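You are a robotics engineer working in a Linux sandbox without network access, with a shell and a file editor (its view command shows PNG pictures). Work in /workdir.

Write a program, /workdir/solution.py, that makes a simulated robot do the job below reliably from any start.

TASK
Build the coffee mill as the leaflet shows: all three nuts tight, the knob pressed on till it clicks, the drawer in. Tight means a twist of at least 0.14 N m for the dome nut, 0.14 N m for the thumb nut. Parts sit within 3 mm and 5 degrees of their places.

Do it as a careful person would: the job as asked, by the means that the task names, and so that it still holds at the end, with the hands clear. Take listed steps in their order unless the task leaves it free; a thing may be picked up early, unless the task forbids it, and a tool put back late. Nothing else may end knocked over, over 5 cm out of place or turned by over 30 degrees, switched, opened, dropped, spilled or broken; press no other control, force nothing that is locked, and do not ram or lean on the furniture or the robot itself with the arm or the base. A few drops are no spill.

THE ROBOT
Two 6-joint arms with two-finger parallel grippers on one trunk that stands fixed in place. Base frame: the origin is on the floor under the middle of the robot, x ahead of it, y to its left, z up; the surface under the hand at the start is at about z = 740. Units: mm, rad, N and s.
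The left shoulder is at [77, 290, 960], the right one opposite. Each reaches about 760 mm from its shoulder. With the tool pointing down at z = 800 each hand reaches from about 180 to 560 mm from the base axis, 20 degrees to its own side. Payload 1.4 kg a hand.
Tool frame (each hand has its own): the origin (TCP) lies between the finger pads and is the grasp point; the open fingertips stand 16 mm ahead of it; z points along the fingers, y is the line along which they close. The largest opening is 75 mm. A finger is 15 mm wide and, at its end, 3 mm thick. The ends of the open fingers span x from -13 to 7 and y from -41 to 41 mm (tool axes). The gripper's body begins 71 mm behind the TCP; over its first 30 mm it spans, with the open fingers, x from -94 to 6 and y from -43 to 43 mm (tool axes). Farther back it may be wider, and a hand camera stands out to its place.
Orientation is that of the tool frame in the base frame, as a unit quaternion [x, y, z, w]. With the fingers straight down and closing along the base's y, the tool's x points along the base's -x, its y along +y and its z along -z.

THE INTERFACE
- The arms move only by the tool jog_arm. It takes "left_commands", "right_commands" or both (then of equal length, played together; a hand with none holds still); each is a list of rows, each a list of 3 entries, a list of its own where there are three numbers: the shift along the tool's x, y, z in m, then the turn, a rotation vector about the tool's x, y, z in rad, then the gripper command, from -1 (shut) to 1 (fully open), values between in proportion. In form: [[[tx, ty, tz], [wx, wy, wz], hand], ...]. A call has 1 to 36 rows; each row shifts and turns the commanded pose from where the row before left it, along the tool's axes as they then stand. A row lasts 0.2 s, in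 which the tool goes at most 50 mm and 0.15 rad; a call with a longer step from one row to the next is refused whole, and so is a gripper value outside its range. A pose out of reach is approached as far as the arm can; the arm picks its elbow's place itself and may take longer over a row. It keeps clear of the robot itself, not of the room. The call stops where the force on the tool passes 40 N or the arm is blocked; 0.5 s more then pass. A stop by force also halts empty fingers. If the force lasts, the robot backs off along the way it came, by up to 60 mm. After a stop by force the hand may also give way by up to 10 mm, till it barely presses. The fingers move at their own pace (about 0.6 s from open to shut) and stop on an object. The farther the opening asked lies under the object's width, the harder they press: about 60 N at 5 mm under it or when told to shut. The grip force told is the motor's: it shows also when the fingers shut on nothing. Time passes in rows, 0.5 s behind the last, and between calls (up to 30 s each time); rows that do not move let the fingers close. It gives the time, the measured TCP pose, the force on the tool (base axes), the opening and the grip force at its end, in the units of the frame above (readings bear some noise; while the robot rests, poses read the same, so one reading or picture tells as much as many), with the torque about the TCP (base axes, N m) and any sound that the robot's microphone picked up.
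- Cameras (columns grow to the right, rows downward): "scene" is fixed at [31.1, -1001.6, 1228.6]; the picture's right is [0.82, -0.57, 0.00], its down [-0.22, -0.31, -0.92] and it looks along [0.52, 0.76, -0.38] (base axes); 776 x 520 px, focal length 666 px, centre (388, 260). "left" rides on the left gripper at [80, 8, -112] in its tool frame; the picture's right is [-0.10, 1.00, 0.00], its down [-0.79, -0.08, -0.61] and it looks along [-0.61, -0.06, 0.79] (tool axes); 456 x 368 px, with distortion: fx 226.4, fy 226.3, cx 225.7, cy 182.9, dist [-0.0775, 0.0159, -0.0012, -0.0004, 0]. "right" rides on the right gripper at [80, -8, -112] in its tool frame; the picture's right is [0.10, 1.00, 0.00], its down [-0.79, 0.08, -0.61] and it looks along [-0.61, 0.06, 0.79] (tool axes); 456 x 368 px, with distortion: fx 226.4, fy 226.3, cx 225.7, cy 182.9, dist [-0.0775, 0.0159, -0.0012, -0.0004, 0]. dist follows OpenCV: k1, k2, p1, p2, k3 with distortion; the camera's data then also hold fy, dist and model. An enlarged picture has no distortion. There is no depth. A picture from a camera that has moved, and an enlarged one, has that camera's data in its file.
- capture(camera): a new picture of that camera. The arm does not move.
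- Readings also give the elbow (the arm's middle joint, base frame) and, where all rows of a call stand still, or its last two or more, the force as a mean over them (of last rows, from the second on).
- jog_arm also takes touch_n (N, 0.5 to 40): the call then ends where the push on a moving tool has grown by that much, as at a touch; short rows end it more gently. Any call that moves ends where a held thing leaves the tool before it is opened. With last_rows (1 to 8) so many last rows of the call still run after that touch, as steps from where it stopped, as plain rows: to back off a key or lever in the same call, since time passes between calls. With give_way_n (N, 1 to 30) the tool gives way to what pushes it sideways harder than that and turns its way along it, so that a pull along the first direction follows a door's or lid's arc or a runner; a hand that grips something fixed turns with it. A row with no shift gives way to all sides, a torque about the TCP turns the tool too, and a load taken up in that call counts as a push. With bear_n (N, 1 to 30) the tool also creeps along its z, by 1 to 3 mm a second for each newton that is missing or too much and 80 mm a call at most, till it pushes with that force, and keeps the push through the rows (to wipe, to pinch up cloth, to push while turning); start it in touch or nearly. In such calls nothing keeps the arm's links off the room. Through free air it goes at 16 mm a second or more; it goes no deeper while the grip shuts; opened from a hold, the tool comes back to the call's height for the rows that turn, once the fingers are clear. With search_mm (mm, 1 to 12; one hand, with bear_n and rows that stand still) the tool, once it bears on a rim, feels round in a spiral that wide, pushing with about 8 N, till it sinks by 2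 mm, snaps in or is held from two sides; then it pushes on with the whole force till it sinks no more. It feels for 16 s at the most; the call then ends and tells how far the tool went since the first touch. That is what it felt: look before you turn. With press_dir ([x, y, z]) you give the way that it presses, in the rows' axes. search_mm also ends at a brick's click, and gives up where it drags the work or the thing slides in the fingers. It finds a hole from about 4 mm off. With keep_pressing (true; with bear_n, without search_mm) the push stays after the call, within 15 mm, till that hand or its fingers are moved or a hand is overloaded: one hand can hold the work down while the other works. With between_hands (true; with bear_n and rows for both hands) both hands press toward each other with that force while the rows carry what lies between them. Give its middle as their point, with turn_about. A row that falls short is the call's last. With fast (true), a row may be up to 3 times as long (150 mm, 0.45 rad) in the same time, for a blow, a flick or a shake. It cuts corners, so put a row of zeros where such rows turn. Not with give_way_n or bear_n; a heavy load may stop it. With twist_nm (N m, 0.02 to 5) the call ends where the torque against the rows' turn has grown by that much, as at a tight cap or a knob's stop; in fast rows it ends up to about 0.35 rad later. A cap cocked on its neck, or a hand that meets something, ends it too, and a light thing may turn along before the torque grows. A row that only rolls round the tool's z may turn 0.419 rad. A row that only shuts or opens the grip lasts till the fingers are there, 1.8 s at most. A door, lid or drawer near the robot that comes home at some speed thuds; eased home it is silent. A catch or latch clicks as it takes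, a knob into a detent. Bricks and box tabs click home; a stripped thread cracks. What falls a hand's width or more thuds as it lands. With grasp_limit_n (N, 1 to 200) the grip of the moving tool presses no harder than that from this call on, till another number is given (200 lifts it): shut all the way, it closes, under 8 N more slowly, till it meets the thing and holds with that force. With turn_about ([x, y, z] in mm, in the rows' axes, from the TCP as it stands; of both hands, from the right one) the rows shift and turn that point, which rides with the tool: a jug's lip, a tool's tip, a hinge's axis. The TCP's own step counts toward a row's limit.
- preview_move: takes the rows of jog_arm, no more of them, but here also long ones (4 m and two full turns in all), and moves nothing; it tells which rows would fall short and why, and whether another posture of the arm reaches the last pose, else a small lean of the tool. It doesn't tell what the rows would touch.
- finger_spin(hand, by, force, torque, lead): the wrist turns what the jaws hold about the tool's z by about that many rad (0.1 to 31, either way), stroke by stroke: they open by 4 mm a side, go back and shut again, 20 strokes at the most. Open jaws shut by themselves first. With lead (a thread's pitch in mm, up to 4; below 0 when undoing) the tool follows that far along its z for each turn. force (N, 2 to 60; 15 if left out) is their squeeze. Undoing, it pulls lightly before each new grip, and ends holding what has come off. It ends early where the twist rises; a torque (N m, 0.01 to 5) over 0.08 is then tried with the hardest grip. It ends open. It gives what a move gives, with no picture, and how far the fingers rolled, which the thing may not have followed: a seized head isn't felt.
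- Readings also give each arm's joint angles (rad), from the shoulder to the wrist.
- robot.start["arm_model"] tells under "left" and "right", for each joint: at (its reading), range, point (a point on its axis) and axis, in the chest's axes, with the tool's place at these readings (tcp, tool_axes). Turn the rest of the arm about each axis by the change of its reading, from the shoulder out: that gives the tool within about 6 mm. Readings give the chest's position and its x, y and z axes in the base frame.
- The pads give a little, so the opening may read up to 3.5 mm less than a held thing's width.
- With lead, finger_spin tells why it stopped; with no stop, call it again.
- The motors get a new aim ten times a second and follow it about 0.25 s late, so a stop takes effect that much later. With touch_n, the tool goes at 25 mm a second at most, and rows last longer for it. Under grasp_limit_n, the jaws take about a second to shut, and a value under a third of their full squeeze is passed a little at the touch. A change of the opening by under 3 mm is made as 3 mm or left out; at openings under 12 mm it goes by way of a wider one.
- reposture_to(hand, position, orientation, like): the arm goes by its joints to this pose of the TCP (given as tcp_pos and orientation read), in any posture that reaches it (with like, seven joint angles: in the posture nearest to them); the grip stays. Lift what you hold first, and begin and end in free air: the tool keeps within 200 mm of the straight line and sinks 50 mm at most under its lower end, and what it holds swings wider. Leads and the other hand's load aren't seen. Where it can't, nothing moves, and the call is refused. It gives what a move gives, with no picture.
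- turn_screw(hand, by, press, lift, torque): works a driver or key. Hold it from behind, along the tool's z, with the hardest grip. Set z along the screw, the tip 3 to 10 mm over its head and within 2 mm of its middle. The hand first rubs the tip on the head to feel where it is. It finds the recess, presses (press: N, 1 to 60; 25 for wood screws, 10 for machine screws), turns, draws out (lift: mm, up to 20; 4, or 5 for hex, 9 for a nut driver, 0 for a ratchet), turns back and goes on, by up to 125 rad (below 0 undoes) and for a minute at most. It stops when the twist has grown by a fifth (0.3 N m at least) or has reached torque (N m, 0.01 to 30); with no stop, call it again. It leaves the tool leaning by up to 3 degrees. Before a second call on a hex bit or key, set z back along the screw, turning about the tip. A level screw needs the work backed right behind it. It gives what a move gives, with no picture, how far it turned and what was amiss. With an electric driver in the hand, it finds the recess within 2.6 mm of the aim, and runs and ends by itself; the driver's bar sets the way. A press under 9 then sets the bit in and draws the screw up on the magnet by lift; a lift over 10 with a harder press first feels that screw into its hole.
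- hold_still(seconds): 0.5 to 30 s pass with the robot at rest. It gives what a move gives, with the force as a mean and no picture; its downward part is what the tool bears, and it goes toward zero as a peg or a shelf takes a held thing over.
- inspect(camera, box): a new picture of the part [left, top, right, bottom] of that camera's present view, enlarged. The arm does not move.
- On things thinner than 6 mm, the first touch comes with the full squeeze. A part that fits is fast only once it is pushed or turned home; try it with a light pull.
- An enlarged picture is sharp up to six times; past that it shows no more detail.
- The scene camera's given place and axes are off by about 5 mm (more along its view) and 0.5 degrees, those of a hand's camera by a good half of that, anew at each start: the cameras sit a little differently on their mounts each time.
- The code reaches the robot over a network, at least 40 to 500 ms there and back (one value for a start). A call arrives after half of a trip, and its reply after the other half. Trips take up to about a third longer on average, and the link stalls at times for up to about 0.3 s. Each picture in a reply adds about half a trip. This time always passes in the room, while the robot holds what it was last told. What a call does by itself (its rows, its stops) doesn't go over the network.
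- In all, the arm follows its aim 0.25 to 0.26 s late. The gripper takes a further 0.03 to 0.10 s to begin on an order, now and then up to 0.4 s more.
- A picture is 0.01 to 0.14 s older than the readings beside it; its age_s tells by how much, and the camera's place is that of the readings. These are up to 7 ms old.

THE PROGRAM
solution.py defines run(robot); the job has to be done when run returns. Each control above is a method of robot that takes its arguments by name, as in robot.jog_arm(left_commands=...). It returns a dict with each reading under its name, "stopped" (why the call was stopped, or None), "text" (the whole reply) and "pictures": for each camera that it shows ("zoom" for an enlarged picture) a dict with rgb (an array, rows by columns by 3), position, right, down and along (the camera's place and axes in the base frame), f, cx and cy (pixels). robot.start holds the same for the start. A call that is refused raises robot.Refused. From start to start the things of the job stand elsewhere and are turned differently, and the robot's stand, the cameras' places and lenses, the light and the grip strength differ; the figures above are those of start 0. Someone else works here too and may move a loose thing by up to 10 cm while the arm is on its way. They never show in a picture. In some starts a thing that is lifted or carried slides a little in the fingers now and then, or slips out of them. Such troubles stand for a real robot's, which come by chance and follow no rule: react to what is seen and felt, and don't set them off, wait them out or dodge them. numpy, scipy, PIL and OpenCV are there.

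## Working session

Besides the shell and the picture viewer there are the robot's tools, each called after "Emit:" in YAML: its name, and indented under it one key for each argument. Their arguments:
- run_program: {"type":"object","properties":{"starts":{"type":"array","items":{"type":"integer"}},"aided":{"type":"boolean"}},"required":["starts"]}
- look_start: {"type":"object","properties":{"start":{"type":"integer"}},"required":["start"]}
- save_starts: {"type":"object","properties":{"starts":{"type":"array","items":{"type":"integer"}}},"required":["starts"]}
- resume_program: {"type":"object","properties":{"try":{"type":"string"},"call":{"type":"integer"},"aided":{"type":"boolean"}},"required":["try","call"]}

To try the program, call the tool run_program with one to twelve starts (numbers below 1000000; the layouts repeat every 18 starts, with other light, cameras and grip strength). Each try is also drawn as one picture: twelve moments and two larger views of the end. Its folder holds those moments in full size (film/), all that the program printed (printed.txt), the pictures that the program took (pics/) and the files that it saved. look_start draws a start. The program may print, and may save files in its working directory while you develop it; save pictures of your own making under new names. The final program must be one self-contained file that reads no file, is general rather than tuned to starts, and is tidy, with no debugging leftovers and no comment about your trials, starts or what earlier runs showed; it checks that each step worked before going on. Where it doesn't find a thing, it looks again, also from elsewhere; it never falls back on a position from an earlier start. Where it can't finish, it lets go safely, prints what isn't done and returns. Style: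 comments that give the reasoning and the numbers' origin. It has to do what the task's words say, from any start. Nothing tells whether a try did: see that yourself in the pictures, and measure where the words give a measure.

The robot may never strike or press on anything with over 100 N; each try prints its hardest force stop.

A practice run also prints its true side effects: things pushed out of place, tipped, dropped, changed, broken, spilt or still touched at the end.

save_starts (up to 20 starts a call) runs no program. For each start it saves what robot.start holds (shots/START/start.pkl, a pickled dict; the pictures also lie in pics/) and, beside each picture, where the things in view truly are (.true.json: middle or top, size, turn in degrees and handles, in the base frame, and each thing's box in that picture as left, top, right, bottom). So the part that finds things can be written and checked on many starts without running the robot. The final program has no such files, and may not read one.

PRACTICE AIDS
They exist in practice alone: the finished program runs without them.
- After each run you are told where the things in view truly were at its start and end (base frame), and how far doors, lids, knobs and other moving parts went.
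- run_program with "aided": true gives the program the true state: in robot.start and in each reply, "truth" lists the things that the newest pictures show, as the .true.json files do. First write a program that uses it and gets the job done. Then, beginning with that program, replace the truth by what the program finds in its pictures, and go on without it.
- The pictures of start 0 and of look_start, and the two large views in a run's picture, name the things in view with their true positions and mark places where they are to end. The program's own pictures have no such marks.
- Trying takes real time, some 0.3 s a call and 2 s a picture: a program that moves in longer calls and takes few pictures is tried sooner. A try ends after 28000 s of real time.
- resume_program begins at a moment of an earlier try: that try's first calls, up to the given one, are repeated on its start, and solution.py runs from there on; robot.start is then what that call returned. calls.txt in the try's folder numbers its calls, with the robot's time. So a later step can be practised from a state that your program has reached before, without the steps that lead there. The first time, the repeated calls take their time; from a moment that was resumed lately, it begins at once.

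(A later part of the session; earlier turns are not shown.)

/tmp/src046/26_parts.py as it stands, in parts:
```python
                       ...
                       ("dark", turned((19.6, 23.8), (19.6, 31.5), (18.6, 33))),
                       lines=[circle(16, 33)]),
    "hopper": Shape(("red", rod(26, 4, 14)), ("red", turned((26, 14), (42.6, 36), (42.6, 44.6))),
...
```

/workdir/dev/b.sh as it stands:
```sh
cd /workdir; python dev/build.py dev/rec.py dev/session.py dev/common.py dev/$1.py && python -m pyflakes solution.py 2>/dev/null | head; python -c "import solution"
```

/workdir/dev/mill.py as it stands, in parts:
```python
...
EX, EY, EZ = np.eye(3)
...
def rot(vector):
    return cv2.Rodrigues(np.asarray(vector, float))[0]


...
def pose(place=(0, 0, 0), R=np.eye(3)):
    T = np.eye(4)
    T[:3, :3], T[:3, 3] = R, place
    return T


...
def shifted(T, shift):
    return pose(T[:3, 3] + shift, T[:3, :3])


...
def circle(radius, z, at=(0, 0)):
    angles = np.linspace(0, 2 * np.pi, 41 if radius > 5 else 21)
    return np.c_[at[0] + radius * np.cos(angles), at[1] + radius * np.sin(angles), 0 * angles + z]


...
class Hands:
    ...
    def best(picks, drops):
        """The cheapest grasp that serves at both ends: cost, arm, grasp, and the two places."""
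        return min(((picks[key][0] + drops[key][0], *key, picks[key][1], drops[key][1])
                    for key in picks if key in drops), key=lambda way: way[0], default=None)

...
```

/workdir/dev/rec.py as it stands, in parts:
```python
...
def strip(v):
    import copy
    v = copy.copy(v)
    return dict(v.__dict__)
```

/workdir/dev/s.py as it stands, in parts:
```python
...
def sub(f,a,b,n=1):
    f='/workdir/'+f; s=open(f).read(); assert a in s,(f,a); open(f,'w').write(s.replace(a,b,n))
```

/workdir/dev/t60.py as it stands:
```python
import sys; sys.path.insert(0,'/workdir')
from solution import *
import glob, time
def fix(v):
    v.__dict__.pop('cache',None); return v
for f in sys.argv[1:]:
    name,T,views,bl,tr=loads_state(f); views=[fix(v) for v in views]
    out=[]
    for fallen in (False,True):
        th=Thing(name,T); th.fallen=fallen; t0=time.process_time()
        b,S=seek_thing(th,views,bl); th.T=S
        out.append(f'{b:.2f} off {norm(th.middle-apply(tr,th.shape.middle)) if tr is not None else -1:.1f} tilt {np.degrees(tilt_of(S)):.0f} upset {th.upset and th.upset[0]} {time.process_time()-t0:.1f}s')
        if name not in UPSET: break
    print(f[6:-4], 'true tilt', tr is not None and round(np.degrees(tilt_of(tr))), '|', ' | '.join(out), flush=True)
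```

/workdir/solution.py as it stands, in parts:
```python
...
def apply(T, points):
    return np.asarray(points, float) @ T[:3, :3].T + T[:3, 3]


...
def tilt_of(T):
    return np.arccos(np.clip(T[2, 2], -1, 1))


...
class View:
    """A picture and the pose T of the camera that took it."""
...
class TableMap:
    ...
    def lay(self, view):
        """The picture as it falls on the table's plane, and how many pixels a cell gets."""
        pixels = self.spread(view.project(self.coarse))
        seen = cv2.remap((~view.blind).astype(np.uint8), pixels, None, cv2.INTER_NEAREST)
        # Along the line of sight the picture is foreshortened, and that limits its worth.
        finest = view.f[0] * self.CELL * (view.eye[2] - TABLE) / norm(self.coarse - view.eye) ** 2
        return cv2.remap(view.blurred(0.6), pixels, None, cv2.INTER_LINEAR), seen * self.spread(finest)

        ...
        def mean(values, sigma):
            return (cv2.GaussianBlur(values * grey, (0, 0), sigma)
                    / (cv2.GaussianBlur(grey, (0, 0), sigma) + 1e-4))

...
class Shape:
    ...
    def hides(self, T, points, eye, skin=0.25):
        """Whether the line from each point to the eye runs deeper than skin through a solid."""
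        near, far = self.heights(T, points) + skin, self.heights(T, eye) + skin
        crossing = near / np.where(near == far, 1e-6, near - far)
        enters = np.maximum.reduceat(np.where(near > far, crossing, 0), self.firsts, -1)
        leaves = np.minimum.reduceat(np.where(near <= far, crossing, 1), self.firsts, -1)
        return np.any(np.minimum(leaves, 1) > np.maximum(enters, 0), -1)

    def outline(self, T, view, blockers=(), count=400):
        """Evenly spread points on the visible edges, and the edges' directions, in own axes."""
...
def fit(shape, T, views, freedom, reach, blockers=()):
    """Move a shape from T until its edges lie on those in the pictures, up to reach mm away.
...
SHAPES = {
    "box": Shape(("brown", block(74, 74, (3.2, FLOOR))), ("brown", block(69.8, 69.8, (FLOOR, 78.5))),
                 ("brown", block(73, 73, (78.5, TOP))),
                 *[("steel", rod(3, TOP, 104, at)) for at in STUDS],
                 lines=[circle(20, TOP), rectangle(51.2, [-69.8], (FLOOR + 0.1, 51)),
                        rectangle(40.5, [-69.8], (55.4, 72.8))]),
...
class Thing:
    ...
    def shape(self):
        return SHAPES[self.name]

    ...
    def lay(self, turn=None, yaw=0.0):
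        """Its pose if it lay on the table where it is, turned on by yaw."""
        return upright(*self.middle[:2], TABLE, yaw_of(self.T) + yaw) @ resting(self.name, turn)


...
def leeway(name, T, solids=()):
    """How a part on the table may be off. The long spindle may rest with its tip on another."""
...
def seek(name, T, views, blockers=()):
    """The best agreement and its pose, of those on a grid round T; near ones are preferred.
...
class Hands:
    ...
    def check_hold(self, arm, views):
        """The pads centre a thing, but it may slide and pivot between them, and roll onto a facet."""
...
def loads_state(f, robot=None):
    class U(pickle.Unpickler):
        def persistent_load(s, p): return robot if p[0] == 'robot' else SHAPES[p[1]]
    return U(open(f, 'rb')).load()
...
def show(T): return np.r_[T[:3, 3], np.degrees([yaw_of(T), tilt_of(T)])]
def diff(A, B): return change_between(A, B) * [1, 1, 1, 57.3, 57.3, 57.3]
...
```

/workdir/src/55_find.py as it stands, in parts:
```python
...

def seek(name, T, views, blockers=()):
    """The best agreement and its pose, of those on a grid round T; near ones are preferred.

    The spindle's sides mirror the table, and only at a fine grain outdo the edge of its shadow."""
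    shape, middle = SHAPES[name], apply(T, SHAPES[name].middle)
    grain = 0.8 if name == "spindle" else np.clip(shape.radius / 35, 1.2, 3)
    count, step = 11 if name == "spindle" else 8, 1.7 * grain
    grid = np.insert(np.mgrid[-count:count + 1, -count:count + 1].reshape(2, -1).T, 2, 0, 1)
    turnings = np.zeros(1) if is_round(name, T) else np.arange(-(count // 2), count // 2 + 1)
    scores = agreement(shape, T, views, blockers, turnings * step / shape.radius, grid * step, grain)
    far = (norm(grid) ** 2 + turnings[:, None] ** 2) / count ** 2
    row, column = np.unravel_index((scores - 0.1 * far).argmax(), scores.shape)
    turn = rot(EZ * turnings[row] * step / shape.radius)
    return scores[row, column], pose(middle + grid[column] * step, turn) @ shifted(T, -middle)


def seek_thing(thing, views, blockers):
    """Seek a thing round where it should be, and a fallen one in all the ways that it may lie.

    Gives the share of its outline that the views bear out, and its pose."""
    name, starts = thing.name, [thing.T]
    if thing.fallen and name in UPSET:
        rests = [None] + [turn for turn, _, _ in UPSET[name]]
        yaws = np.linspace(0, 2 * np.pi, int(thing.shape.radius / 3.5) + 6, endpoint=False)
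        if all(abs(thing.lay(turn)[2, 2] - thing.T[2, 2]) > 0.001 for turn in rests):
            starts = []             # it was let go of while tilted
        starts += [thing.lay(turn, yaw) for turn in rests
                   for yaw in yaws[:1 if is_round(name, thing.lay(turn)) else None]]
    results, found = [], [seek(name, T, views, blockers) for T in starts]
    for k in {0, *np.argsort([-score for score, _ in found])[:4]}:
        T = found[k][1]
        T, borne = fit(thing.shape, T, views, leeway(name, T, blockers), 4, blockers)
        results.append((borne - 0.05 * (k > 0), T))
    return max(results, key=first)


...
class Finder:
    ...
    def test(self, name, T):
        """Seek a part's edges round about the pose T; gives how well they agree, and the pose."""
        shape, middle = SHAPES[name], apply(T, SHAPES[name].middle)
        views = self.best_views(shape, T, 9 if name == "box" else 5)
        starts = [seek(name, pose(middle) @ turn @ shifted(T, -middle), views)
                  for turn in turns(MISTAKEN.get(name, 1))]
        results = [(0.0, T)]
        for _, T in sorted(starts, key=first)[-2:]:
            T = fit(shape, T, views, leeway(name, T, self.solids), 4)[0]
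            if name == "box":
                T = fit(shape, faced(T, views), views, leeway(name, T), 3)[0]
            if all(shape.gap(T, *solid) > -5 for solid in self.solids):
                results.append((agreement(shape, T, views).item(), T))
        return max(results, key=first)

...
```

View /workdir/v/a.png

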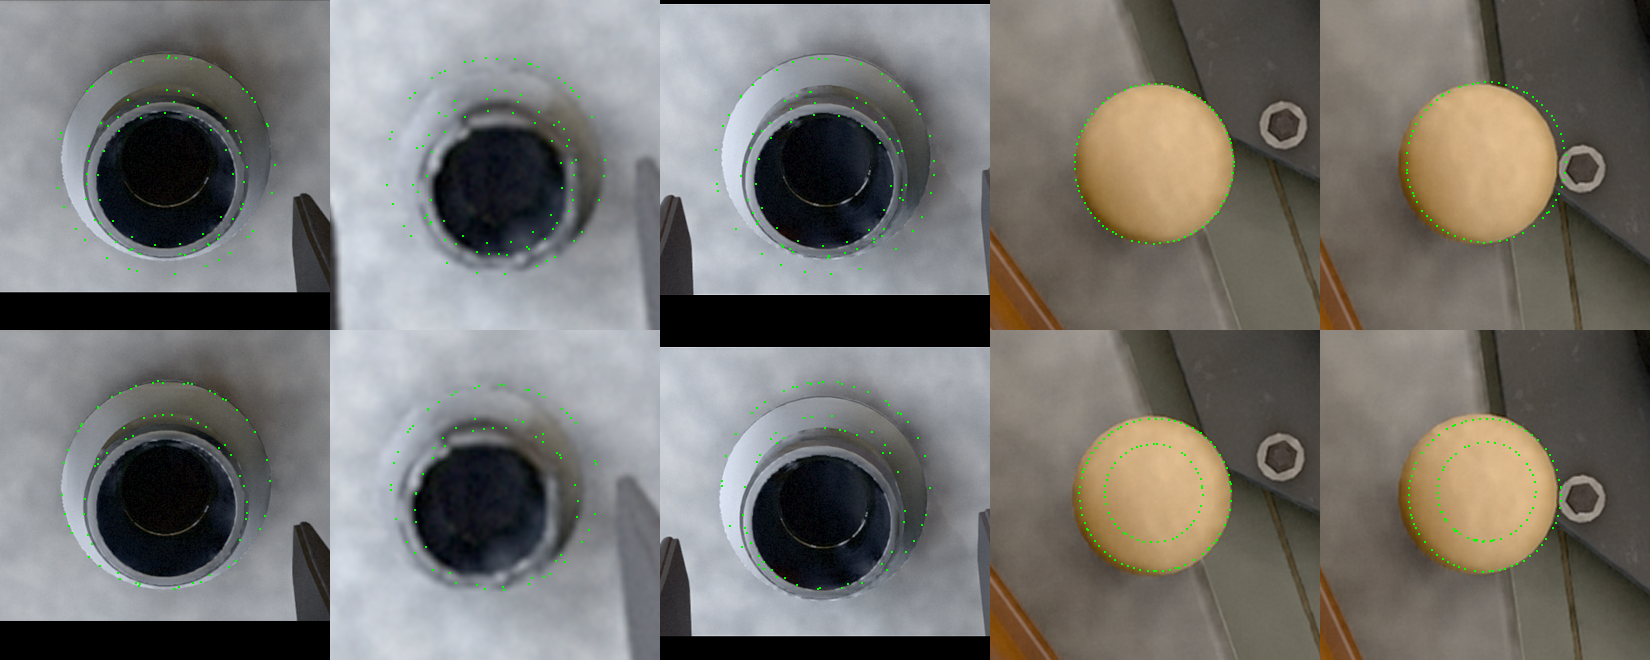

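```bash
cd /workdir && export OMP_NUM_THREADS=1 OPENBLAS_NUM_THREADS=1 && cat > dev/t62.py <<'E'
import sys; sys.path.insert(0,'/workdir')
from solution import *
name,T,views,bl,tr=loads_state('cases/046_start60_1393_again_knob.pkl'); th=Thing(name,tr)
print(show(tr),show(T),views[0].eye, views[0].size)
for turn in [(0,0,0),(180,0,0)]:
    T0=th.lay(turn); s,T1=seek(name,T0,views,bl); T2,b=fit(th.shape,T1,views,leeway(name,T1,bl),4,bl)
    print(turn,b,show(T2))
    for B in ([],bl):
        p,_=th.shape.outline(T2,views[0],B); print(len(p), np.unique(p[:,2].round(),return_counts=True))
    for sh,S in bl: print([k for k,v in SHAPES.items() if v is sh], sh.hides(S,apply(T2,th.shape.outline(T2,views[0])[0]),views[0].eye,-0.7).mean())
E
python dev/t62.py
```

```text
[255.  113.  739.5  61.    0. ] [258.95 118.94 927.83 -14.61   1.22] [ 252.91  119.85 1144.28] [456 373]
(0, 0, 0) 0.9544128566595985 [256.62 113.03 740.    60.35   0.  ]
173 (array([34.]), array([173]))
57 (array([34.]), array([57]))
['box'] 0.0
['hopper'] 0.0
['lid'] 0.0
['crank'] 0.6705202312138728
['ring burr'] 0.0
['thumb nut'] 0.0
['thumb nut'] 0.0
['spindle'] 0.0
['sleeve'] 0.0
['setting ring'] 0.0
['dome nut'] 0.0
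[] 0.0
(180, 0, 0) 0.9559972084946798 [256.01 112.85 779.    61.29 180.  ]
272 (array([ 0., 23.]), array([107, 165]))
51 (array([23.]), array([51]))
['box'] 0.0
['hopper'] 0.0
['lid'] 0.0
['crank'] 0.8125
['ring burr'] 0.0
['thumb nut'] 0.0
['thumb nut'] 0.0
['spindle'] 0.0
['sleeve'] 0.0
['setting ring'] 0.0
['dome nut'] 0.0
[] 0.0
```

```bash
cd /workdir && export OMP_NUM_THREADS=1 OPENBLAS_NUM_THREADS=1 && python - <<'E'
import sys; sys.path.insert(0,'dev')
from s import sub
sub('src/26_parts.py','lines=[circle(16, 33)]),','lines=[circle(16, 33), circle(16.3, 0)]),')
E
cat dev/s.py; sh dev/b.sh e8; python dev/t60.py cases/046_start*again_ring_burr*; python dev/t61.py cases/046_start62_0{324,383,430,504,545}*again_ring_burr* >/dev/null
```

```text
import sys
def sub(f,a,b,n=1):
    f='/workdir/'+f; s=open(f).read(); assert a in s,(f,a); open(f,'w').write(s.replace(a,b,n))
046_start54_0242_again_ring_burr true tilt 0 | 0.66 off 4.9 tilt 0 upset None 0.0s | 0.66 off 4.9 tilt 0 upset None 0.4s
046_start55_0208_again_ring_burr true tilt 0 | 0.66 off 2.4 tilt 0 upset None 0.0s | 0.66 off 2.4 tilt 0 upset None 0.4s
046_start55_0224_again_ring_burr true tilt 0 | 0.09 off 88.6 tilt 0 upset None 0.0s | 0.09 off 79.4 tilt 180 upset (180, 0, 0) 0.4s
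046_start57_0088_again_ring_burr true tilt 0 | 0.73 off 4.1 tilt 0 upset None 0.0s | 0.73 off 4.1 tilt 0 upset None 0.4s
046_start57_0109_again_ring_burr true tilt 0 | 0.35 off 8.9 tilt 0 upset None 0.0s | 0.35 off 8.9 tilt 0 upset None 0.4s
046_start57_0217_again_ring_burr true tilt 0 | 0.77 off 4.9 tilt 0 upset None 0.0s | 0.77 off 4.9 tilt 0 upset None 0.4s
046_start59_0135_again_ring_burr true tilt 0 | 0.77 off 3.0 tilt 0 upset None 0.0s | 0.77 off 3.0 tilt 0 upset None 0.5s
046_start59_0151_again_ring_burr true tilt 0 | 0.34 off 7.1 tilt 0 upset None 0.0s | 0.34 off 7.1 tilt 0 upset None 0.4s
046_start59_0551_again_ring_burr true tilt 0 | 0.76 off 3.1 tilt 0 upset None 0.0s | 0.76 off 3.1 tilt 0 upset None 0.4s
046_start60_0196_again_ring_burr true tilt 0 | 0.64 off 1.1 tilt 0 upset None 0.0s | 0.64 off 1.1 tilt 0 upset None 0.3s
046_start60_0214_again_ring_burr true tilt 0 | 0.62 off 2.0 tilt 0 upset None 0.0s | 0.62 off 2.0 tilt 0 upset None 0.3s
046_start62_0107_again_ring_burr true tilt 0 | 0.76 off 2.2 tilt 0 upset None 0.0s | 0.76 off 2.2 tilt 0 upset None 0.3s
046_start62_0324_again_ring_burr true tilt 180 | 0.50 off 2.4 tilt 0 upset None 0.0s | 0.64 off 2.4 tilt 180 upset (180, 0, 0) 0.3s
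046_start62_0383_again_ring_burr true tilt 180 | 0.37 off 6.1 tilt 0 upset None 0.0s | 0.51 off 2.9 tilt 180 upset (180, 0, 0) 0.3s
046_start62_0430_again_ring_burr true tilt 180 | 0.34 off 3.7 tilt 0 upset None 0.0s | 0.60 off 2.9 tilt 180 upset (180, 0, 0) 0.3s
046_start62_0504_again_ring_burr true tilt 180 | 0.26 off 4.6 tilt 0 upset None 0.0s | 0.49 off 3.1 tilt 180 upset (180, 0, 0) 0.3s
046_start62_0545_again_ring_burr true tilt 180 | 0.50 off 3.0 tilt 0 upset None 0.0s | 0.62 off 3.0 tilt 180 upset (180, 0, 0) 0.3s
046_start62_0605_again_ring_burr true tilt 180 | 0.44 off 3.3 tilt 0 upset None 0.0s | 0.44 off 3.3 tilt 0 upset None 0.3s
046_start68_0072_again_ring_burr true tilt 0 | 0.79 off 3.6 tilt 0 upset None 0.0s | 0.79 off 3.6 tilt 0 upset None 0.4s
046_start68_0090_again_ring_burr true tilt 0 | 0.37 off 1.5 tilt 0 upset None 0.0s | 0.37 off 1.5 tilt 0 upset None 0.4s
046_start68_0263_again_ring_burr true tilt 0 | 0.82 off 3.1 tilt 0 upset None 0.0s | 0.82 off 3.1 tilt 0 upset None 0.5s
046_start69_0432_again_ring_burr true tilt 0 | 0.83 off 5.4 tilt 0 upset None 0.0s | 0.83 off 5.4 tilt 0 upset None 0.5s
046_start69_0488_again_ring_burr true tilt 0 | 0.81 off 6.2 tilt 0 upset None 0.0s | 0.81 off 6.2 tilt 0 upset None 0.5s
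046_start69_0504_again_ring_burr true tilt 0 | 0.82 off 5.9 tilt 0 upset None 0.0s | 0.82 off 5.9 tilt 0 upset None 0.5s
```

View /workdir/v/a.png

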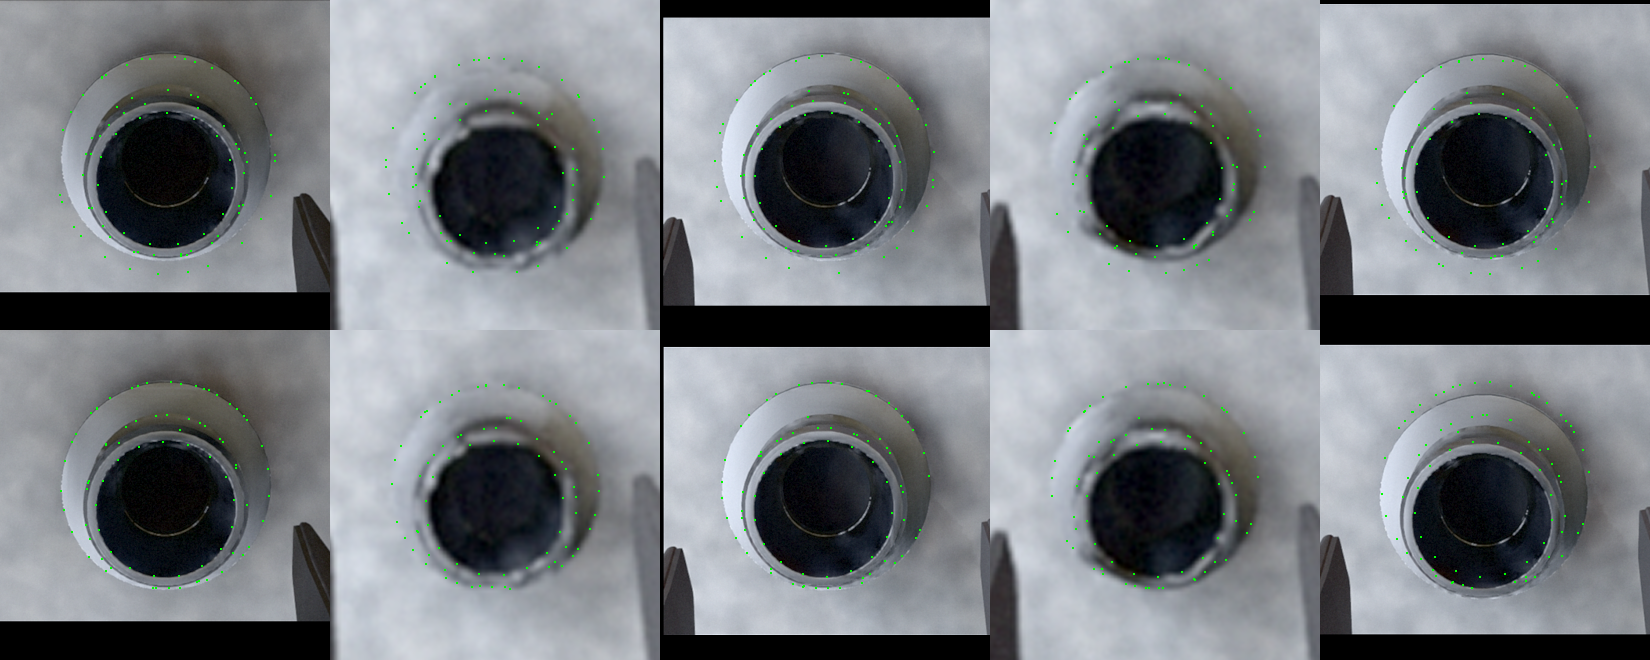

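```bash
cd /workdir && export OMP_NUM_THREADS=1 OPENBLAS_NUM_THREADS=1 && python dev/t60.py cases/046_start*again_*.pkl > /tmp/again_before.txt; python - <<'E'
import sys; sys.path.insert(0,'dev')
from s import sub
f='src/55_find.py'
sub(f,'''def seek(name, T, views, blockers=()):
    """The best agreement and its pose, of those on a grid round T; near ones are preferred.
''','''def seek(name, T, views, blockers=(), most=1):
    """The best agreements with their poses, of those on a grid round T; near ones are preferred.
''')
sub(f,'''    row, column = np.unravel_index((scores - 0.1 * far).argmax(), scores.shape)
    turn = rot(EZ * turnings[row] * step / shape.radius)
    return scores[row, column], pose(middle + grid[column] * step, turn) @ shifted(T, -middle)
''','''    best = np.unravel_index(np.argsort(0.1 * far - scores, axis=None)[:most], scores.shape)
    return [(scores[row, column], pose(middle + grid[column] * step, rot(EZ * turnings[row] * step / shape.radius))
             @ shifted(T, -middle)) for row, column in zip(*best)]
''')
sub(f,'''    results, found = [], [seek(name, T, views, blockers) for T in starts]
    for k in {0, *np.argsort([-score for score, _ in found])[:4]}:
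        T = found[k][1]
        T, borne = fit(thing.shape, T, views, leeway(name, T, blockers), 4, blockers)
        results.append((borne - 0.05 * (k > 0), T))
''','''    results, found = [], [seek(name, T, views, blockers, 4) for T in starts]
    for k in {0, *np.argsort([-best[0][0] for best in found])[:4]}:
        for _, T in found[k]:       # a rim has two edges, and a fit may settle on the wrong one
            T, borne = fit(thing.shape, T, views, leeway(name, T, blockers), 4, blockers)
            results.append((borne - 0.05 * (k > 0), T))
''')
sub(f,'''        starts = [seek(name, pose(middle) @ turn @ shifted(T, -middle), views)
''','''        starts = [seek(name, pose(middle) @ turn @ shifted(T, -middle), views)[0]
''')
E
sh dev/b.sh e8;  python dev/t60.py cases/046_start*again_*.pkl > /tmp/again_after.txt; python - <<'E'
import re
for a,b in zip(open('/tmp/again_before.txt'),open('/tmp/again_after.txt')):
    pa,pb=a.split('|'),b.split('|')
    for x,y in zip(pa[1:],pb[1:]):
        xs,ys=x.split(),y.split()
        if abs(float(xs[0])-float(ys[0]))>0.05 or abs(float(xs[2])-float(ys[2]))>1.0 or xs[4]!=ys[4]:
            if 'start60' in a and 'knob' in a: continue
            print(pa[0][4:],x.strip(),'=>',y.strip())
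E
```

```text
start54_0050_again_spindle true tilt 95  0.35 off 7.1 tilt 95 upset None 0.1s => 0.46 off 7.5 tilt 95 upset None 0.1s
start54_0094_again_thumb_nut true tilt 0  0.54 off 8.0 tilt 0 upset None 0.0s => 0.61 off 8.0 tilt 0 upset None 0.0s
start54_0094_again_thumb_nut true tilt 0  0.54 off 8.0 tilt 0 upset None 0.2s => 0.61 off 8.0 tilt 0 upset None 0.3s
start55_0224_again_ring_burr true tilt 0  0.09 off 79.4 tilt 180 upset (180, 0, 0) 0.3s => 0.10 off 88.9 tilt 0 upset None 0.7s
start57_0109_again_ring_burr true tilt 0  0.35 off 8.9 tilt 0 upset None 0.0s => 0.41 off 8.9 tilt 0 upset None 0.1s
start57_0109_again_ring_burr true tilt 0  0.35 off 8.9 tilt 0 upset None 0.3s => 0.41 off 8.9 tilt 0 upset None 0.6s
start57_0141_again_box true tilt 0  0.56 off 5.0 tilt 0 upset None 0.0s => 0.64 off 4.9 tilt 0 upset None 0.0s
start59_0171_again_box true tilt 0  0.73 off 3.5 tilt 0 upset None 0.0s => 0.78 off 3.5 tilt 0 upset None 0.1s
start59_2099_again_dome_nut true tilt 0  0.49 off 9.1 tilt 0 upset None 0.0s => 0.81 off 3.2 tilt 0 upset None 0.1s
start59_2099_again_dome_nut true tilt 0  0.57 off 5.0 tilt 124 upset (124, 0, 0) 0.5s => 0.81 off 3.2 tilt 0 upset None 1.0s
start59_2309_again_dome_nut true tilt 1  0.53 off 9.2 tilt 0 upset None 0.1s => 0.69 off 4.9 tilt 0 upset None 0.2s
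start59_2309_again_dome_nut true tilt 1  0.53 off 9.2 tilt 0 upset None 0.1s => 0.69 off 4.9 tilt 0 upset None 0.2s
start60_0110_again_dome_nut true tilt 0  0.53 off 3.5 tilt 0 upset None 0.0s => 0.65 off 2.3 tilt 0 upset None 0.1s
start60_0110_again_dome_nut true tilt 0  0.60 off 5.6 tilt 90 upset (90, 0, 0) 0.5s => 0.65 off 2.3 tilt 0 upset None 0.7s
start60_1125_again_dome_nut true tilt 0  0.67 off 2.8 tilt 0 upset None 0.1s => 0.91 off 2.4 tilt 0 upset None 0.2s
start60_1125_again_dome_nut true tilt 0  0.67 off 2.8 tilt 0 upset None 0.9s => 0.91 off 2.4 tilt 0 upset None 1.2s
start62_0430_again_ring_burr true tilt 180  0.34 off 3.7 tilt 0 upset None 0.0s => 0.52 off 2.9 tilt 0 upset None 0.1s
start62_0504_again_ring_burr true tilt 180  0.26 off 4.6 tilt 0 upset None 0.0s => 0.48 off 3.6 tilt 0 upset None 0.1s
start62_0605_again_ring_burr true tilt 180  0.44 off 3.3 tilt 0 upset None 0.5s => 0.53 off 3.2 tilt 180 upset (180, 0, 0) 0.5s
start68_0090_again_ring_burr true tilt 0  0.37 off 1.5 tilt 0 upset None 0.0s => 0.44 off 2.8 tilt 0 upset None 0.0s
start68_0090_again_ring_burr true tilt 0  0.37 off 1.5 tilt 0 upset None 0.5s => 0.44 off 2.8 tilt 0 upset None 0.4s
start68_0208_again_spindle true tilt 95  0.34 off 1.6 tilt 95 upset None 0.1s => 0.41 off 3.5 tilt 95 upset None 0.1s
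start68_0307_again_hopper true tilt 0  0.61 off 4.5 tilt 0 upset None 0.0s => 0.68 off 4.5 tilt 0 upset None 0.1s
start68_0571_again_thumb_nut true tilt 0  0.72 off 3.4 tilt 0 upset None 0.0s => 0.77 off 3.3 tilt 0 upset None 0.0s
start68_0571_again_thumb_nut true tilt 0  0.72 off 3.4 tilt 0 upset None 0.2s => 0.77 off 3.3 tilt 0 upset None 0.3s
start69_0254_again_spindle true tilt 95  0.31 off 5.9 tilt 95 upset None 0.1s => 0.41 off 5.8 tilt 95 upset None 0.1s
```

```bash
cd /workdir && export OMP_NUM_THREADS=1 OPENBLAS_NUM_THREADS=1 && cp /tmp/again_after.txt /tmp/again_before.txt; sed -i 's/views, blockers, 4) for T in starts/views, blockers, 12) for T in starts/' src/55_find.py; sh dev/b.sh e8;  python dev/t60.py $(ls cases/046_start*again_*.pkl | grep -v 'start60.*knob') > /tmp/again_after.txt; cat > dev/cmp60.py <<'E'
A={l.split()[0]:l for l in open('/tmp/again_before.txt')}
for b in open('/tmp/again_after.txt'):
    a=A[b.split()[0]]; pa,pb=a.split('|'),b.split('|')
    for x,y in zip(pa[1:],pb[1:]):
        xs,ys=x.split(),y.split()
        if abs(float(xs[0])-float(ys[0]))>0.04 or abs(float(xs[2])-float(ys[2]))>1.0 or xs[4]!=ys[4]:
            print(pa[0][4:],x.strip(),'=>',y.strip())
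E
python dev/cmp60.py; grep dome /tmp/again_after.txt; awk '{print $6, $1}' /tmp/again_after.txt | sort -n | head -30 | tr '\n' ';'
```

```text
start54_0132_again_sleeve true tilt 0  0.56 off 7.4 tilt 0 upset None 0.0s => 0.64 off 7.3 tilt 0 upset None 0.1s
start54_0132_again_sleeve true tilt 0  0.58 off 9.7 tilt 90 upset (90, 0, 0) 0.3s => 0.64 off 7.3 tilt 0 upset None 0.5s
start55_0224_again_ring_burr true tilt 0  0.10 off 88.9 tilt 0 upset None 0.1s => 0.14 off 79.4 tilt 0 upset None 0.2s
start55_0224_again_ring_burr true tilt 0  0.10 off 88.9 tilt 0 upset None 0.7s => 0.14 off 79.4 tilt 0 upset None 1.0s
start57_0109_again_ring_burr true tilt 0  0.41 off 8.9 tilt 0 upset None 0.1s => 0.47 off 5.9 tilt 0 upset None 0.2s
start57_0109_again_ring_burr true tilt 0  0.41 off 8.9 tilt 0 upset None 0.6s => 0.47 off 5.9 tilt 0 upset None 0.9s
start59_0195_again_box true tilt 0  0.40 off 4.1 tilt 0 upset None 0.1s => 0.47 off 3.5 tilt 0 upset None 0.2s
start59_2099_again_dome_nut true tilt 0  0.81 off 3.2 tilt 0 upset None 0.1s => 0.91 off 3.4 tilt 0 upset None 0.2s
start59_2099_again_dome_nut true tilt 0  0.81 off 3.2 tilt 0 upset None 1.0s => 0.91 off 3.4 tilt 0 upset None 1.7s
start59_2309_again_dome_nut true tilt 1  0.69 off 4.9 tilt 0 upset None 0.2s => 0.86 off 3.5 tilt 0 upset None 0.4s
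start59_2309_again_dome_nut true tilt 1  0.69 off 4.9 tilt 0 upset None 0.2s => 0.86 off 3.5 tilt 0 upset None 0.5s
start59_2379_again_dome_nut true tilt 121  0.01 off 1181.4 tilt 0 upset None 0.1s => 0.02 off 1195.2 tilt 0 upset None 0.4s
start59_2379_again_dome_nut true tilt 121  0.01 off 1181.4 tilt 0 upset None 0.2s => 0.02 off 1195.2 tilt 0 upset None 0.5s
start59_2434_again_dome_nut true tilt 121  0.03 off 1186.0 tilt 0 upset None 0.2s => 0.06 off 1188.8 tilt 0 upset None 0.4s
start59_2434_again_dome_nut true tilt 121  0.03 off 1186.0 tilt 0 upset None 0.2s => 0.06 off 1188.8 tilt 0 upset None 0.5s
start69_0254_again_spindle true tilt 95  0.41 off 5.8 tilt 95 upset None 0.1s => 0.46 off 5.7 tilt 95 upset None 0.2s
046_start59_2099_again_dome_nut true tilt 0 | 0.91 off 3.4 tilt 0 upset None 0.2s | 0.91 off 3.4 tilt 0 upset None 1.7s
046_start59_2114_again_dome_nut true tilt 0 | 0.74 off 3.6 tilt 0 upset None 0.1s | 0.74 off 3.6 tilt 0 upset None 0.9s
046_start59_2118_again_dome_nut true tilt 0 | 0.83 off 3.2 tilt 0 upset None 0.4s | 0.83 off 3.2 tilt 0 upset None 2.4s
046_start59_2309_again_dome_nut true tilt 1 | 0.86 off 3.5 tilt 0 upset None 0.4s | 0.86 off 3.5 tilt 0 upset None 0.5s
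046_start59_2379_again_dome_nut true tilt 121 | 0.02 off 1195.2 tilt 0 upset None 0.4s | 0.02 off 1195.2 tilt 0 upset None 0.5s
046_start59_2434_again_dome_nut true tilt 121 | 0.06 off 1188.8 tilt 0 upset None 0.4s | 0.06 off 1188.8 tilt 0 upset None 0.5s
046_start60_0093_again_dome_nut true tilt 0 | 0.92 off 1.5 tilt 0 upset None 0.3s | 0.92 off 1.5 tilt 0 upset None 1.9s
046_start60_0110_again_dome_nut true tilt 0 | 0.65 off 2.3 tilt 0 upset None 0.1s | 0.65 off 2.3 tilt 0 upset None 0.9s
046_start60_1125_again_dome_nut true tilt 0 | 0.91 off 2.4 tilt 0 upset None 0.3s | 0.91 off 2.4 tilt 0 upset None 2.1s
0.00 046_start69_0660_again_hopper;0.01 046_start69_0109_again_thumb_nut;0.02 046_start57_0651_again_thumb_nut;0.02 046_start59_2379_again_dome_nut;0.04 046_start68_0446_again_hopper;0.06 046_start59_2434_again_dome_nut;0.14 046_start55_0224_again_ring_burr;0.38 046_start59_0151_again_ring_burr;0.38 046_start62_0383_again_ring_burr;0.40 046_start59_0211_again_box;0.43 046_start68_0208_again_spindle;0.43 046_start69_0073_again_spindle;0.45 046_start59_0227_again_box;0.45 046_start59_0383_again_box;0.46 046_start54_0299_again_hopper;0.46 046_start62_0605_again_ring_burr;0.46 046_start68_0090_again_ring_burr;0.46 046_start69_0254_again_spindle;0.47 046_start57_0109_again_ring_burr;0.47 046_start59_0195_again_box;0.47 046_start59_0243_again_box;0.47 046_start59_0259_again_box;0.47 046_start59_0323_again_box;0.47 046_start59_0338_again_box;0.47 046_start69_0240_again_spindle;0.48 046_start54_0050_again_spindle;0.48 046_start59_0275_again_box;0.48 046_start62_0504_again_ring_burr;0.48 046_start68_0154_again_spindle;0.49 046_start59_0307_again_box;
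```

```bash
cd /workdir && export OMP_NUM_THREADS=1 OPENBLAS_NUM_THREADS=1 && grep -n 'blockers, 12' src/55_find.py && grep -n 'circle(16.3' src/26_parts.py && cat > dev/t63.py <<'E'
"""check_hold on the recorded hold cases"""
import sys; sys.path.insert(0,'/workdir')
from solution import *
import glob
def views_of(ds):
    out=[]
    for d in ds:
        v=View.__new__(View); v.__dict__.update({k:x for k,x in d.items() if k!='cache'}); out.append(v)
    return out
class A: pass
class H(Hands):
    def __init__(s, bl): s.bl=bl; s.got=[]
    def carry(s, arm): pass
    def blockers(s, *a): return s.bl
    def note(s, k, th, T, borne, *a): s.got.append(borne)
for f in sorted(glob.glob(f'cases/046*hold_{sys.argv[1]}.pkl'), key=lambda f:(f.split('hold')[1],f)):
    name,T,ds,bl,tool,tr=loads_state(f); vs=views_of(ds); sh=SHAPES[name]
    arm=A(); arm.T=tool; arm.held=Thing(name,T); h=H(bl)
    try: h.check_hold(arm,vs); err=''
    except Trouble as e: err=str(e)
    B=arm.held.T
    m=lambda X: apply(X,sh.middle)
    print(f[15:22],name,len(vs),np.round(h.got,2),'B-T',diff(T,B).round(1),'tilt',np.degrees([tilt_of(B),tilt_of(tr)]).round(1) if tr is not None else None,'vs truth',(m(B)-m(tr)).round(1) if tr is not None else '',err)
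E
python dev/t63.py '*'
```

```text
58:    results, found = [], [seek(name, T, views, blockers, 12) for T in starts]
27:                       lines=[circle(16, 33), circle(16.3, 0)]),
57_1578 crank 2 [0.54 0.53] B-T [ 0.1 -0.8  0.2  0.1  0.9  0. ] tilt [1.9 1. ] vs truth [-4.   1.5  0.1] 
57_1596 crank 2 [0.71 0.71] B-T [ 0.2  0.3 -1.   0.  -0.2  0.1] tilt [0.5 1. ] vs truth [-3.9  1.6  0.2] 
59_2073 crank 1 [0.78 0.8 ] B-T [-0.5 -0.2  0.7  0.8  0.8  0.4] tilt [2.3 1. ] vs truth [-3.2 -0.1  0.9] 
59_2088 crank 1 [0.75 0.75] B-T [-0.  -0.1 -0.2  0.1  0.2 -0. ] tilt [0.4 1. ] vs truth [-3.4 -0.3  0.3] 
60_1087 crank 2 [0.78 0.78] B-T [-0.2 -0.1  0.5  0.5  0.7  0.1] tilt [1.5 1. ] vs truth [1.6 0.2 0.5] 
60_1112 crank 2 [0.74 0.74] B-T [-0.  -0.  -0.2  0.2  0.4  0.1] tilt [0.4 1. ] vs truth [1.3 0.9 0.4] 
59_2134 dome nut 2 [0.78 0.79] B-T [0.1 0.  1.  0.  0.6 0.7] tilt [0.8 0. ] vs truth [-2.9  0.2  1.5] 
60_1143 dome nut 2 [0.75 0.78] B-T [ 0.1 -0.1 -0.6 -0.4 -1.4  0.3] tilt [1.6 0. ] vs truth [ 2.5 -0.1 -0.4] 
54_0317 hopper 2 [0.48 0.49] B-T [ 1.2 -0.1  0.4 -0.4 -0.4 -0.3] tilt [1.4 1. ] vs truth [-5.4  3.8  0.1] 
54_0357 hopper 2 [0.38 0.48] B-T [ 1.   0.3  0.5 -0.8  0.3 -0.3] tilt [1. 0.] vs truth [-4.7  4.1 -1. ] 
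57_0295 hopper 2 [0.55 0.54] B-T [ 0.9 -0.2 -0.3 -0.  -0.3  5.5] tilt [0.4 1. ] vs truth [-4.   0.2 -0.2] 
57_0438 hopper 2 [0.52 0.51] B-T [ 0.8 -0.1  0.4  0.1 -0.   0. ] tilt [0.5 1. ] vs truth [-4.   0.7  0.3] 
57_0482 hopper 2 [0.56 0.56] B-T [-0.  -0.  -0.2 -0.2  0.1 -0.2] tilt [0.3 0. ] vs truth [-3.5  0.4 -0.3] 
59_0608 hopper 2 [0.53 0.53] B-T [-1.5  1.  -3.2  0.6  1.1 -2.4] tilt [1. 1.] vs truth [-2.9  0.   0.2] 
59_0688 hopper 2 [0.61 0.61] B-T [ -0.6   0.9  -1.    0.9   0.4 -11.7] tilt [0.7 1. ] vs truth [-2.5  0.7 -0. ] 
60_0298 hopper 2 [0.62 0.62] B-T [-0.5  0.3  0.2 -0.   0.1  0.1] tilt [0.2 0. ] vs truth [1.3 0.5 0.5] 
60_0344 hopper 2 [0.62 0.63] B-T [ 0.1 -0.1 -0.2 -0.1 -0.1 -0. ] tilt [0.4 0. ] vs truth [1.8 0.  0.1] 
68_0326 hopper 2 [0.51 0.52] B-T [-0.   0.2 -0.1  0.1  0.4  8.6] tilt [0.7 0. ] vs truth [ 1.9 -2.3  0.6] 
68_0513 hopper 2 [0.55 0.55] B-T [-1.2  0.3  0.3 -0.2  0.2 -0.1] tilt [0.4 0. ] vs truth [ 1.5 -2.2  0.1] 
68_0538 hopper 2 [0.59 0.59] B-T [-0.  -0.  -0.1 -0.2  0.1 -0.2] tilt [0.2 0. ] vs truth [ 1.2 -2.1  0.1] 
69_0566 hopper 2 [0.4  0.38] B-T [-1.5  0.   0.5  0.2  0.9  5.6] tilt [0.7 1. ] vs truth [ 1.2 -5.1  0.8] 
69_0627 hopper 2 [0.33 0.35] B-T [-3.8 -1.8  1.3 -2.8  3.6  0. ] tilt [3.5 4. ] vs truth [ 1.  -6.   0.1] 
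60_1292 knob 2 [0.85 0.85] B-T [ 0.5 -0.2 -0.4  0.1 -1.  -0.7] tilt [1.2 1. ] vs truth [1.5 0.1 0.6] 
57_1365 lid 2 [0.75 0.77] B-T [ 0.5  0.5 -0.2  0.3 -0.3 -0.5] tilt [0.6 1. ] vs truth [-4.2  0.5 -0.4] 
57_1392 lid 2 [0.75 0.75] B-T [-0.  -0.4 -0.3 -0.2 -0.1 -0.1] tilt [0.1 0. ] vs truth [-3.6  0.9 -0.1] 
59_1910 lid 2 [0.79 0.8 ] B-T [ 0.2  0.  -0.   0.1  0.2  0.2] tilt [0.3 0. ] vs truth [-3.2  0.8  0.8] 
59_1931 lid 2 [0.79 0.79] B-T [ 0.1  0.2 -0.3  0.2 -0.2  0.1] tilt [0.3 0. ] vs truth [-3.1  0.7  0.4] 
60_0822 lid 2 [0.81 0.81] B-T [ 0.2 -0.1  0.3 -0.3  0.2  0.5] tilt [0.4 0. ] vs truth [1.4 0.9 0.2] 
60_0842 lid 2 [0.83 0.82] B-T [ 0.1 -0.1 -0.4 -0.1 -0.6  0.4] tilt [0.3 0. ] vs truth [1.8 0.2 0.3] 
54_0263 ring burr 2 [0.65 0.66] B-T [ 0.9 -0.5  0.2 -0.7 -0.3 -0.5] tilt [0.6 0. ] vs truth [-5.3  3.6 -0.1] 
54_0286 ring burr 2 [0.68 0.67] B-T [-0.2 -0.2 -0.3  0.3 -0.1  0.2] tilt [0.3 0. ] vs truth [-5.5  4.  -0.3] 
57_0242 ring burr 2 [0.74 0.75] B-T [ 0.1 -0.4 -0.6 -0.  -0.1 -0.5] tilt [0.5 1. ] vs truth [-3.7  0.7  0. ] 
57_0264 ring burr 2 [0.75 0.75] B-T [ 0.2  0.3 -0.4  0.3 -0.5  0.3] tilt [0.3 0. ] vs truth [-4.1  1.3 -0.3] 
59_0565 ring burr 1 [0.8  0.81] B-T [-0.2 -0.2 -0.2  0.   0.2  0.4] tilt [1.3 1. ] vs truth [-3.   0.8 -0.3] 
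59_0580 ring burr 1 [0.85 0.84] B-T [ 0.2  0.1  0.3  0.1 -0.1  0.3] tilt [0.1 0. ] vs truth [-2.2  0.  -0.6] 
60_0239 ring burr 2 [0.68 0.7 ] B-T [0.3 0.  0.1 0.7 0.4 0.1] tilt [0.9 1. ] vs truth [1.4 0.3 0.6] 
60_0269 ring burr 2 [0.66 0.73] B-T [ 2.   1.6 -0.1  0.6  0.  -0. ] tilt [0.6 0. ] vs truth [ 2.6  2.  -2.1] 
62_0341 ring burr 2 [0.45 0.46] B-T [-0.9 -2.1  0.7 -0.9  0.4  0.1] tilt [  1.3 179. ] vs truth [ 2.  -1.8  0.6] 
62_0361 ring burr 2 [0.46 0.46] B-T [ 0.5  0.2 -0.2  0.8 -0.7  0.3] tilt [  0.8 180. ] vs truth [ 1.6 -2.6 -0.1] 
62_0444 ring burr 1 [0.57 0.59] B-T [ 1.8  3.1 -1.5  5.8 -4.4  0.7] tilt [  6.9 179. ] vs truth [ 3.6  0.2 -1.7] 
62_0561 ring burr 2 [0.47 0.46] B-T [-0.5 -1.   0.3 -0.7  0.7 -0.1] tilt [  1.4 179. ] vs truth [ 1.9 -2.5  1. ] 
68_0279 ring burr 2 [0.78 0.77] B-T [ 0.2 -0.4  0.5 -0.3 -0.1  0. ] tilt [0.3 1. ] vs truth [ 1.5 -2.8  0.5] 
68_0294 ring burr 2 [0.77 0.76] B-T [ 0.3  0.7 -0.5  0.9 -0.4  0.1] tilt [0.8 0. ] vs truth [ 2.  -1.7 -0.1] 
69_0521 ring burr 1 [0.81 0.8 ] B-T [ 1.6  1.1 -2.4  1.2 -1.4 -0.4] tilt [2. 2.] vs truth [ 0.7 -4.4  0.5] 
69_0539 ring burr 1 [0.81 0.81] B-T [ 0.1 -0.1  0.1 -0.4 -0.3  0.6] tilt [0.4 0. ] vs truth [ 1.  -4.7 -0.2] 
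57_1480 setting ring 2 [0.69 0.69] B-T [ 0.3  0.6 -0.6  1.5 -0.4  0. ] tilt [1.3 1. ] vs truth [-3.5  0.8  0.2] 
57_1502 setting ring 2 [0.72 0.71] B-T [-0.3 -0.2  0.8  0.6  0.2 -0. ] tilt [0.8 1. ] vs truth [-3.9  0.4  0.1] 
59_2008 setting ring 2 [0.83 0.83] B-T [-0.1  0.   0.2 -0.4 -0.6 -0.3] tilt [0.6 0. ] vs truth [-2.4  0.9 -0. ] 
59_2032 setting ring 2 [0.77 0.76] B-T [ 0.1 -0.1 -0.  -1.2 -0.6 -0.1] tilt [1.6 0. ] vs truth [-3.2  0.   0.2] 
60_0942 setting ring 2 [0.85 0.84] B-T [ 0.3 -0.1  0.1 -0.7 -0.5  0.5] tilt [0.5 1. ] vs truth [ 1.4  0.  -0.3] 
60_0967 setting ring 2 [0.81 0.78] B-T [-0.2  0.1 -0.  -1.  -0.4 -0.5] tilt [1.2 0. ] vs truth [ 1.6  0.5 -0. ] 
57_1423 sleeve 2 [0.8 0.8] B-T [ 0.9 -0.8  0.3 -2.5 -1.5 -0.7] tilt [2.7 0. ] vs truth [-3.1  0.3 -0. ] 
57_1450 sleeve 2 [0.77 0.8 ] B-T [ 0.1  0.3  0.1 -0.3 -0.9 -0.1] tilt [1. 3.] vs truth [-3.9  1.5  0.6] 
59_1959 sleeve 2 [0.78 0.78] B-T [ 0.6  0.4 -0.2  0.6 -1.   0.5] tilt [1.2 0. ] vs truth [-3.   0.8  0.1] 
59_1980 sleeve 2 [0.74 0.74] B-T [ 0.1 -0.1  0.2 -0.2 -0.5 -0. ] tilt [0.5 1. ] vs truth [-3.1  0.3  0.6] 
60_0882 sleeve 2 [0.87 0.86] B-T [ 0.5 -0.2 -0.2 -0.3  1.5  0.3] tilt [0.8 1. ] vs truth [1.4 0.4 0.5] 
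60_0912 sleeve 2 [0.91 0.86] B-T [ 0.   0.1 -0.3  0.2 -1.6 -0.1] tilt [2.1 2. ] vs truth [1.4 0.7 0.3] 
54_0207 spindle 2 [0.69 0.69] B-T [ 0.3 -0.2  0.1 -0.3 -0.1  0.1] tilt [0.6 1. ] vs truth [-5.7  4.   0.3] 
54_0229 spindle 2 [0.72 0.72] B-T [-0.1  0.2 -0.3  0.1  0.1 -0.7] tilt [0.2 0. ] vs truth [-5.1  3.7  0.7] 
55_0179 spindle 2 [0.68 0.68] B-T [-0.2 -0.5 -0.1 -0.2  0.  -0.1] tilt [1.1 1. ] vs truth [-1.7  1.   0.1] 
55_0195 spindle 2 [0.65 0.65] B-T [ 0.   0.3 -0.6  0.2 -0.   0.2] tilt [0.4 0. ] vs truth [-2.   1.  -0.6] 
57_0170 spindle 2 [0.64 0.63] B-T [ 0.2 -0.3 -0.5 -0.1 -0.1  0.5] tilt [1.1 1. ] vs truth [-4.1  1.1 -0.1] 
57_0204 spindle 2 [0.64 0.65] B-T [-0.2  0.4 -0.   0.2  0.1  0.1] tilt [0.2 0. ] vs truth [-4.3  1.2  0.7] 
59_0518 spindle 2 [0.75 0.75] B-T [-0.5 -0.3  0.1  0.   0.3  0.5] tilt [0.8 1. ] vs truth [-2.3  0.9  1.2] 
59_0538 spindle 2 [0.69 0.69] B-T [-0.2  0.  -0.4 -0.   0.1  0. ] tilt [0.1 0. ] vs truth [-2.4  0.8  0.7] 
60_0162 spindle 2 [0.76 0.76] B-T [ 0.4 -0.6 -0.4 -0.2 -0.2 -0.2] tilt [1.1 1. ] vs truth [ 1.3 -0.1  0.7] 
60_0183 spindle 2 [0.72 0.73] B-T [-0.   0.1 -0.5  0.1  0.  -0.5] tilt [0.1 0. ] vs truth [ 0.9 -0.   0.6] 
62_0257 spindle 2 [0.62 0.61] B-T [-0.2 -0.8  0.5 -0.4  0.1 -0.2] tilt [ 0.7 95. ] vs truth [-21.8 217.2 159.3] 
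62_0268 spindle 2 [0.64 0.64] B-T [-0.4  0.1 -1.1  0.1  0.1 -0.7] tilt [ 0.4 95. ] vs truth [-19.6 216.7 109.3] 
68_0229 spindle 2 [0.63 0.62] B-T [-0.1 -0.3  0.4 -0.1  0.   0.9] tilt [1.6 2. ] vs truth [ 1.6 -2.5  0.7] 
68_0250 spindle 2 [0.61 0.61] B-T [ 0.6  0.1 -0.3  0.2 -0.2  0.9] tilt [0.2 0. ] vs truth [ 1.7 -1.9  0.8] 
69_0276 spindle 2 [0.68 0.67] B-T [-1.2 -2.7 -5.1 -1.5  0.6  0.2] tilt [1. 1.] vs truth [ 0.6 -5.3  1. ] 
69_0384 spindle 2 [0.66 0.67] B-T [-0.6 -1.4 -2.2 -0.6  0.3 -0.2] tilt [0.6 1. ] vs truth [ 1.1 -5.2  0. ] 
69_0419 spindle 2 [0.63 0.62] B-T [-0.2  0.3 -0.1  0.1  0.  -0.7] tilt [0.2 0. ] vs truth [ 1.3 -5.3  0.8] 
54_0388 thumb nut 2 [0.79 0.8 ] B-T [-0.1  0.   0.5 -0.3 -0.   0.4] tilt [0.4 1. ] vs truth [-4.6  3.2  0.4] 
54_0608 thumb nut 2 [0.88 0.88] B-T [ 0.3  1.1  0.2  1.9 -0.8 -0.1] tilt [2.4 1. ] vs truth [-5.5  3.6 -0.1] 
57_0538 thumb nut 2 [0.77 0.75] B-T [-0.4 -0.   0.5 -1.6 -2.2  0.9] tilt [2.3 2. ] vs truth [-3.   0.7 -1.1] 
57_0743 thumb nut 2 [0.81 0.82] B-T [ 0.   0.9 -0.5  0.7  0.3  0.3] tilt [0.3 1. ] vs truth [-3.7  1.6 -0.5] 
59_0740 thumb nut 2 [0.84 0.82] B-T [ 1.  -0.6  0.3 -0.3 -0.3 -0.1] tilt [0.3 0. ] vs truth [-3.1  0.5 -0.4] 
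59_0883 thumb nut 2 [0.85 0.86] B-T [-0.1  0.1 -0.1  0.7  0.8  0.2] tilt [1.8 0. ] vs truth [-2.9  0.9 -0.5] 
60_0404 thumb nut 2 [0.83 0.83] B-T [ 0.6 -0.3 -0.6 -1.  -2.1  0.6] tilt [1.8 0. ] vs truth [ 1.8  0.2 -0.1] 
60_0547 thumb nut 2 [0.89 0.9 ] B-T [ 0.3  0.5  0.5  1.9 -0.9 -0. ] tilt [2.6 1. ] vs truth [ 0.9  1.1 -0.6] 
68_0596 thumb nut 2 [0.76 0.77] B-T [ 0.8 -0.5 -0.4 -0.3 -0.2 -0.3] tilt [0.1 1. ] vs truth [ 1.7 -2.9 -0.6] 
```

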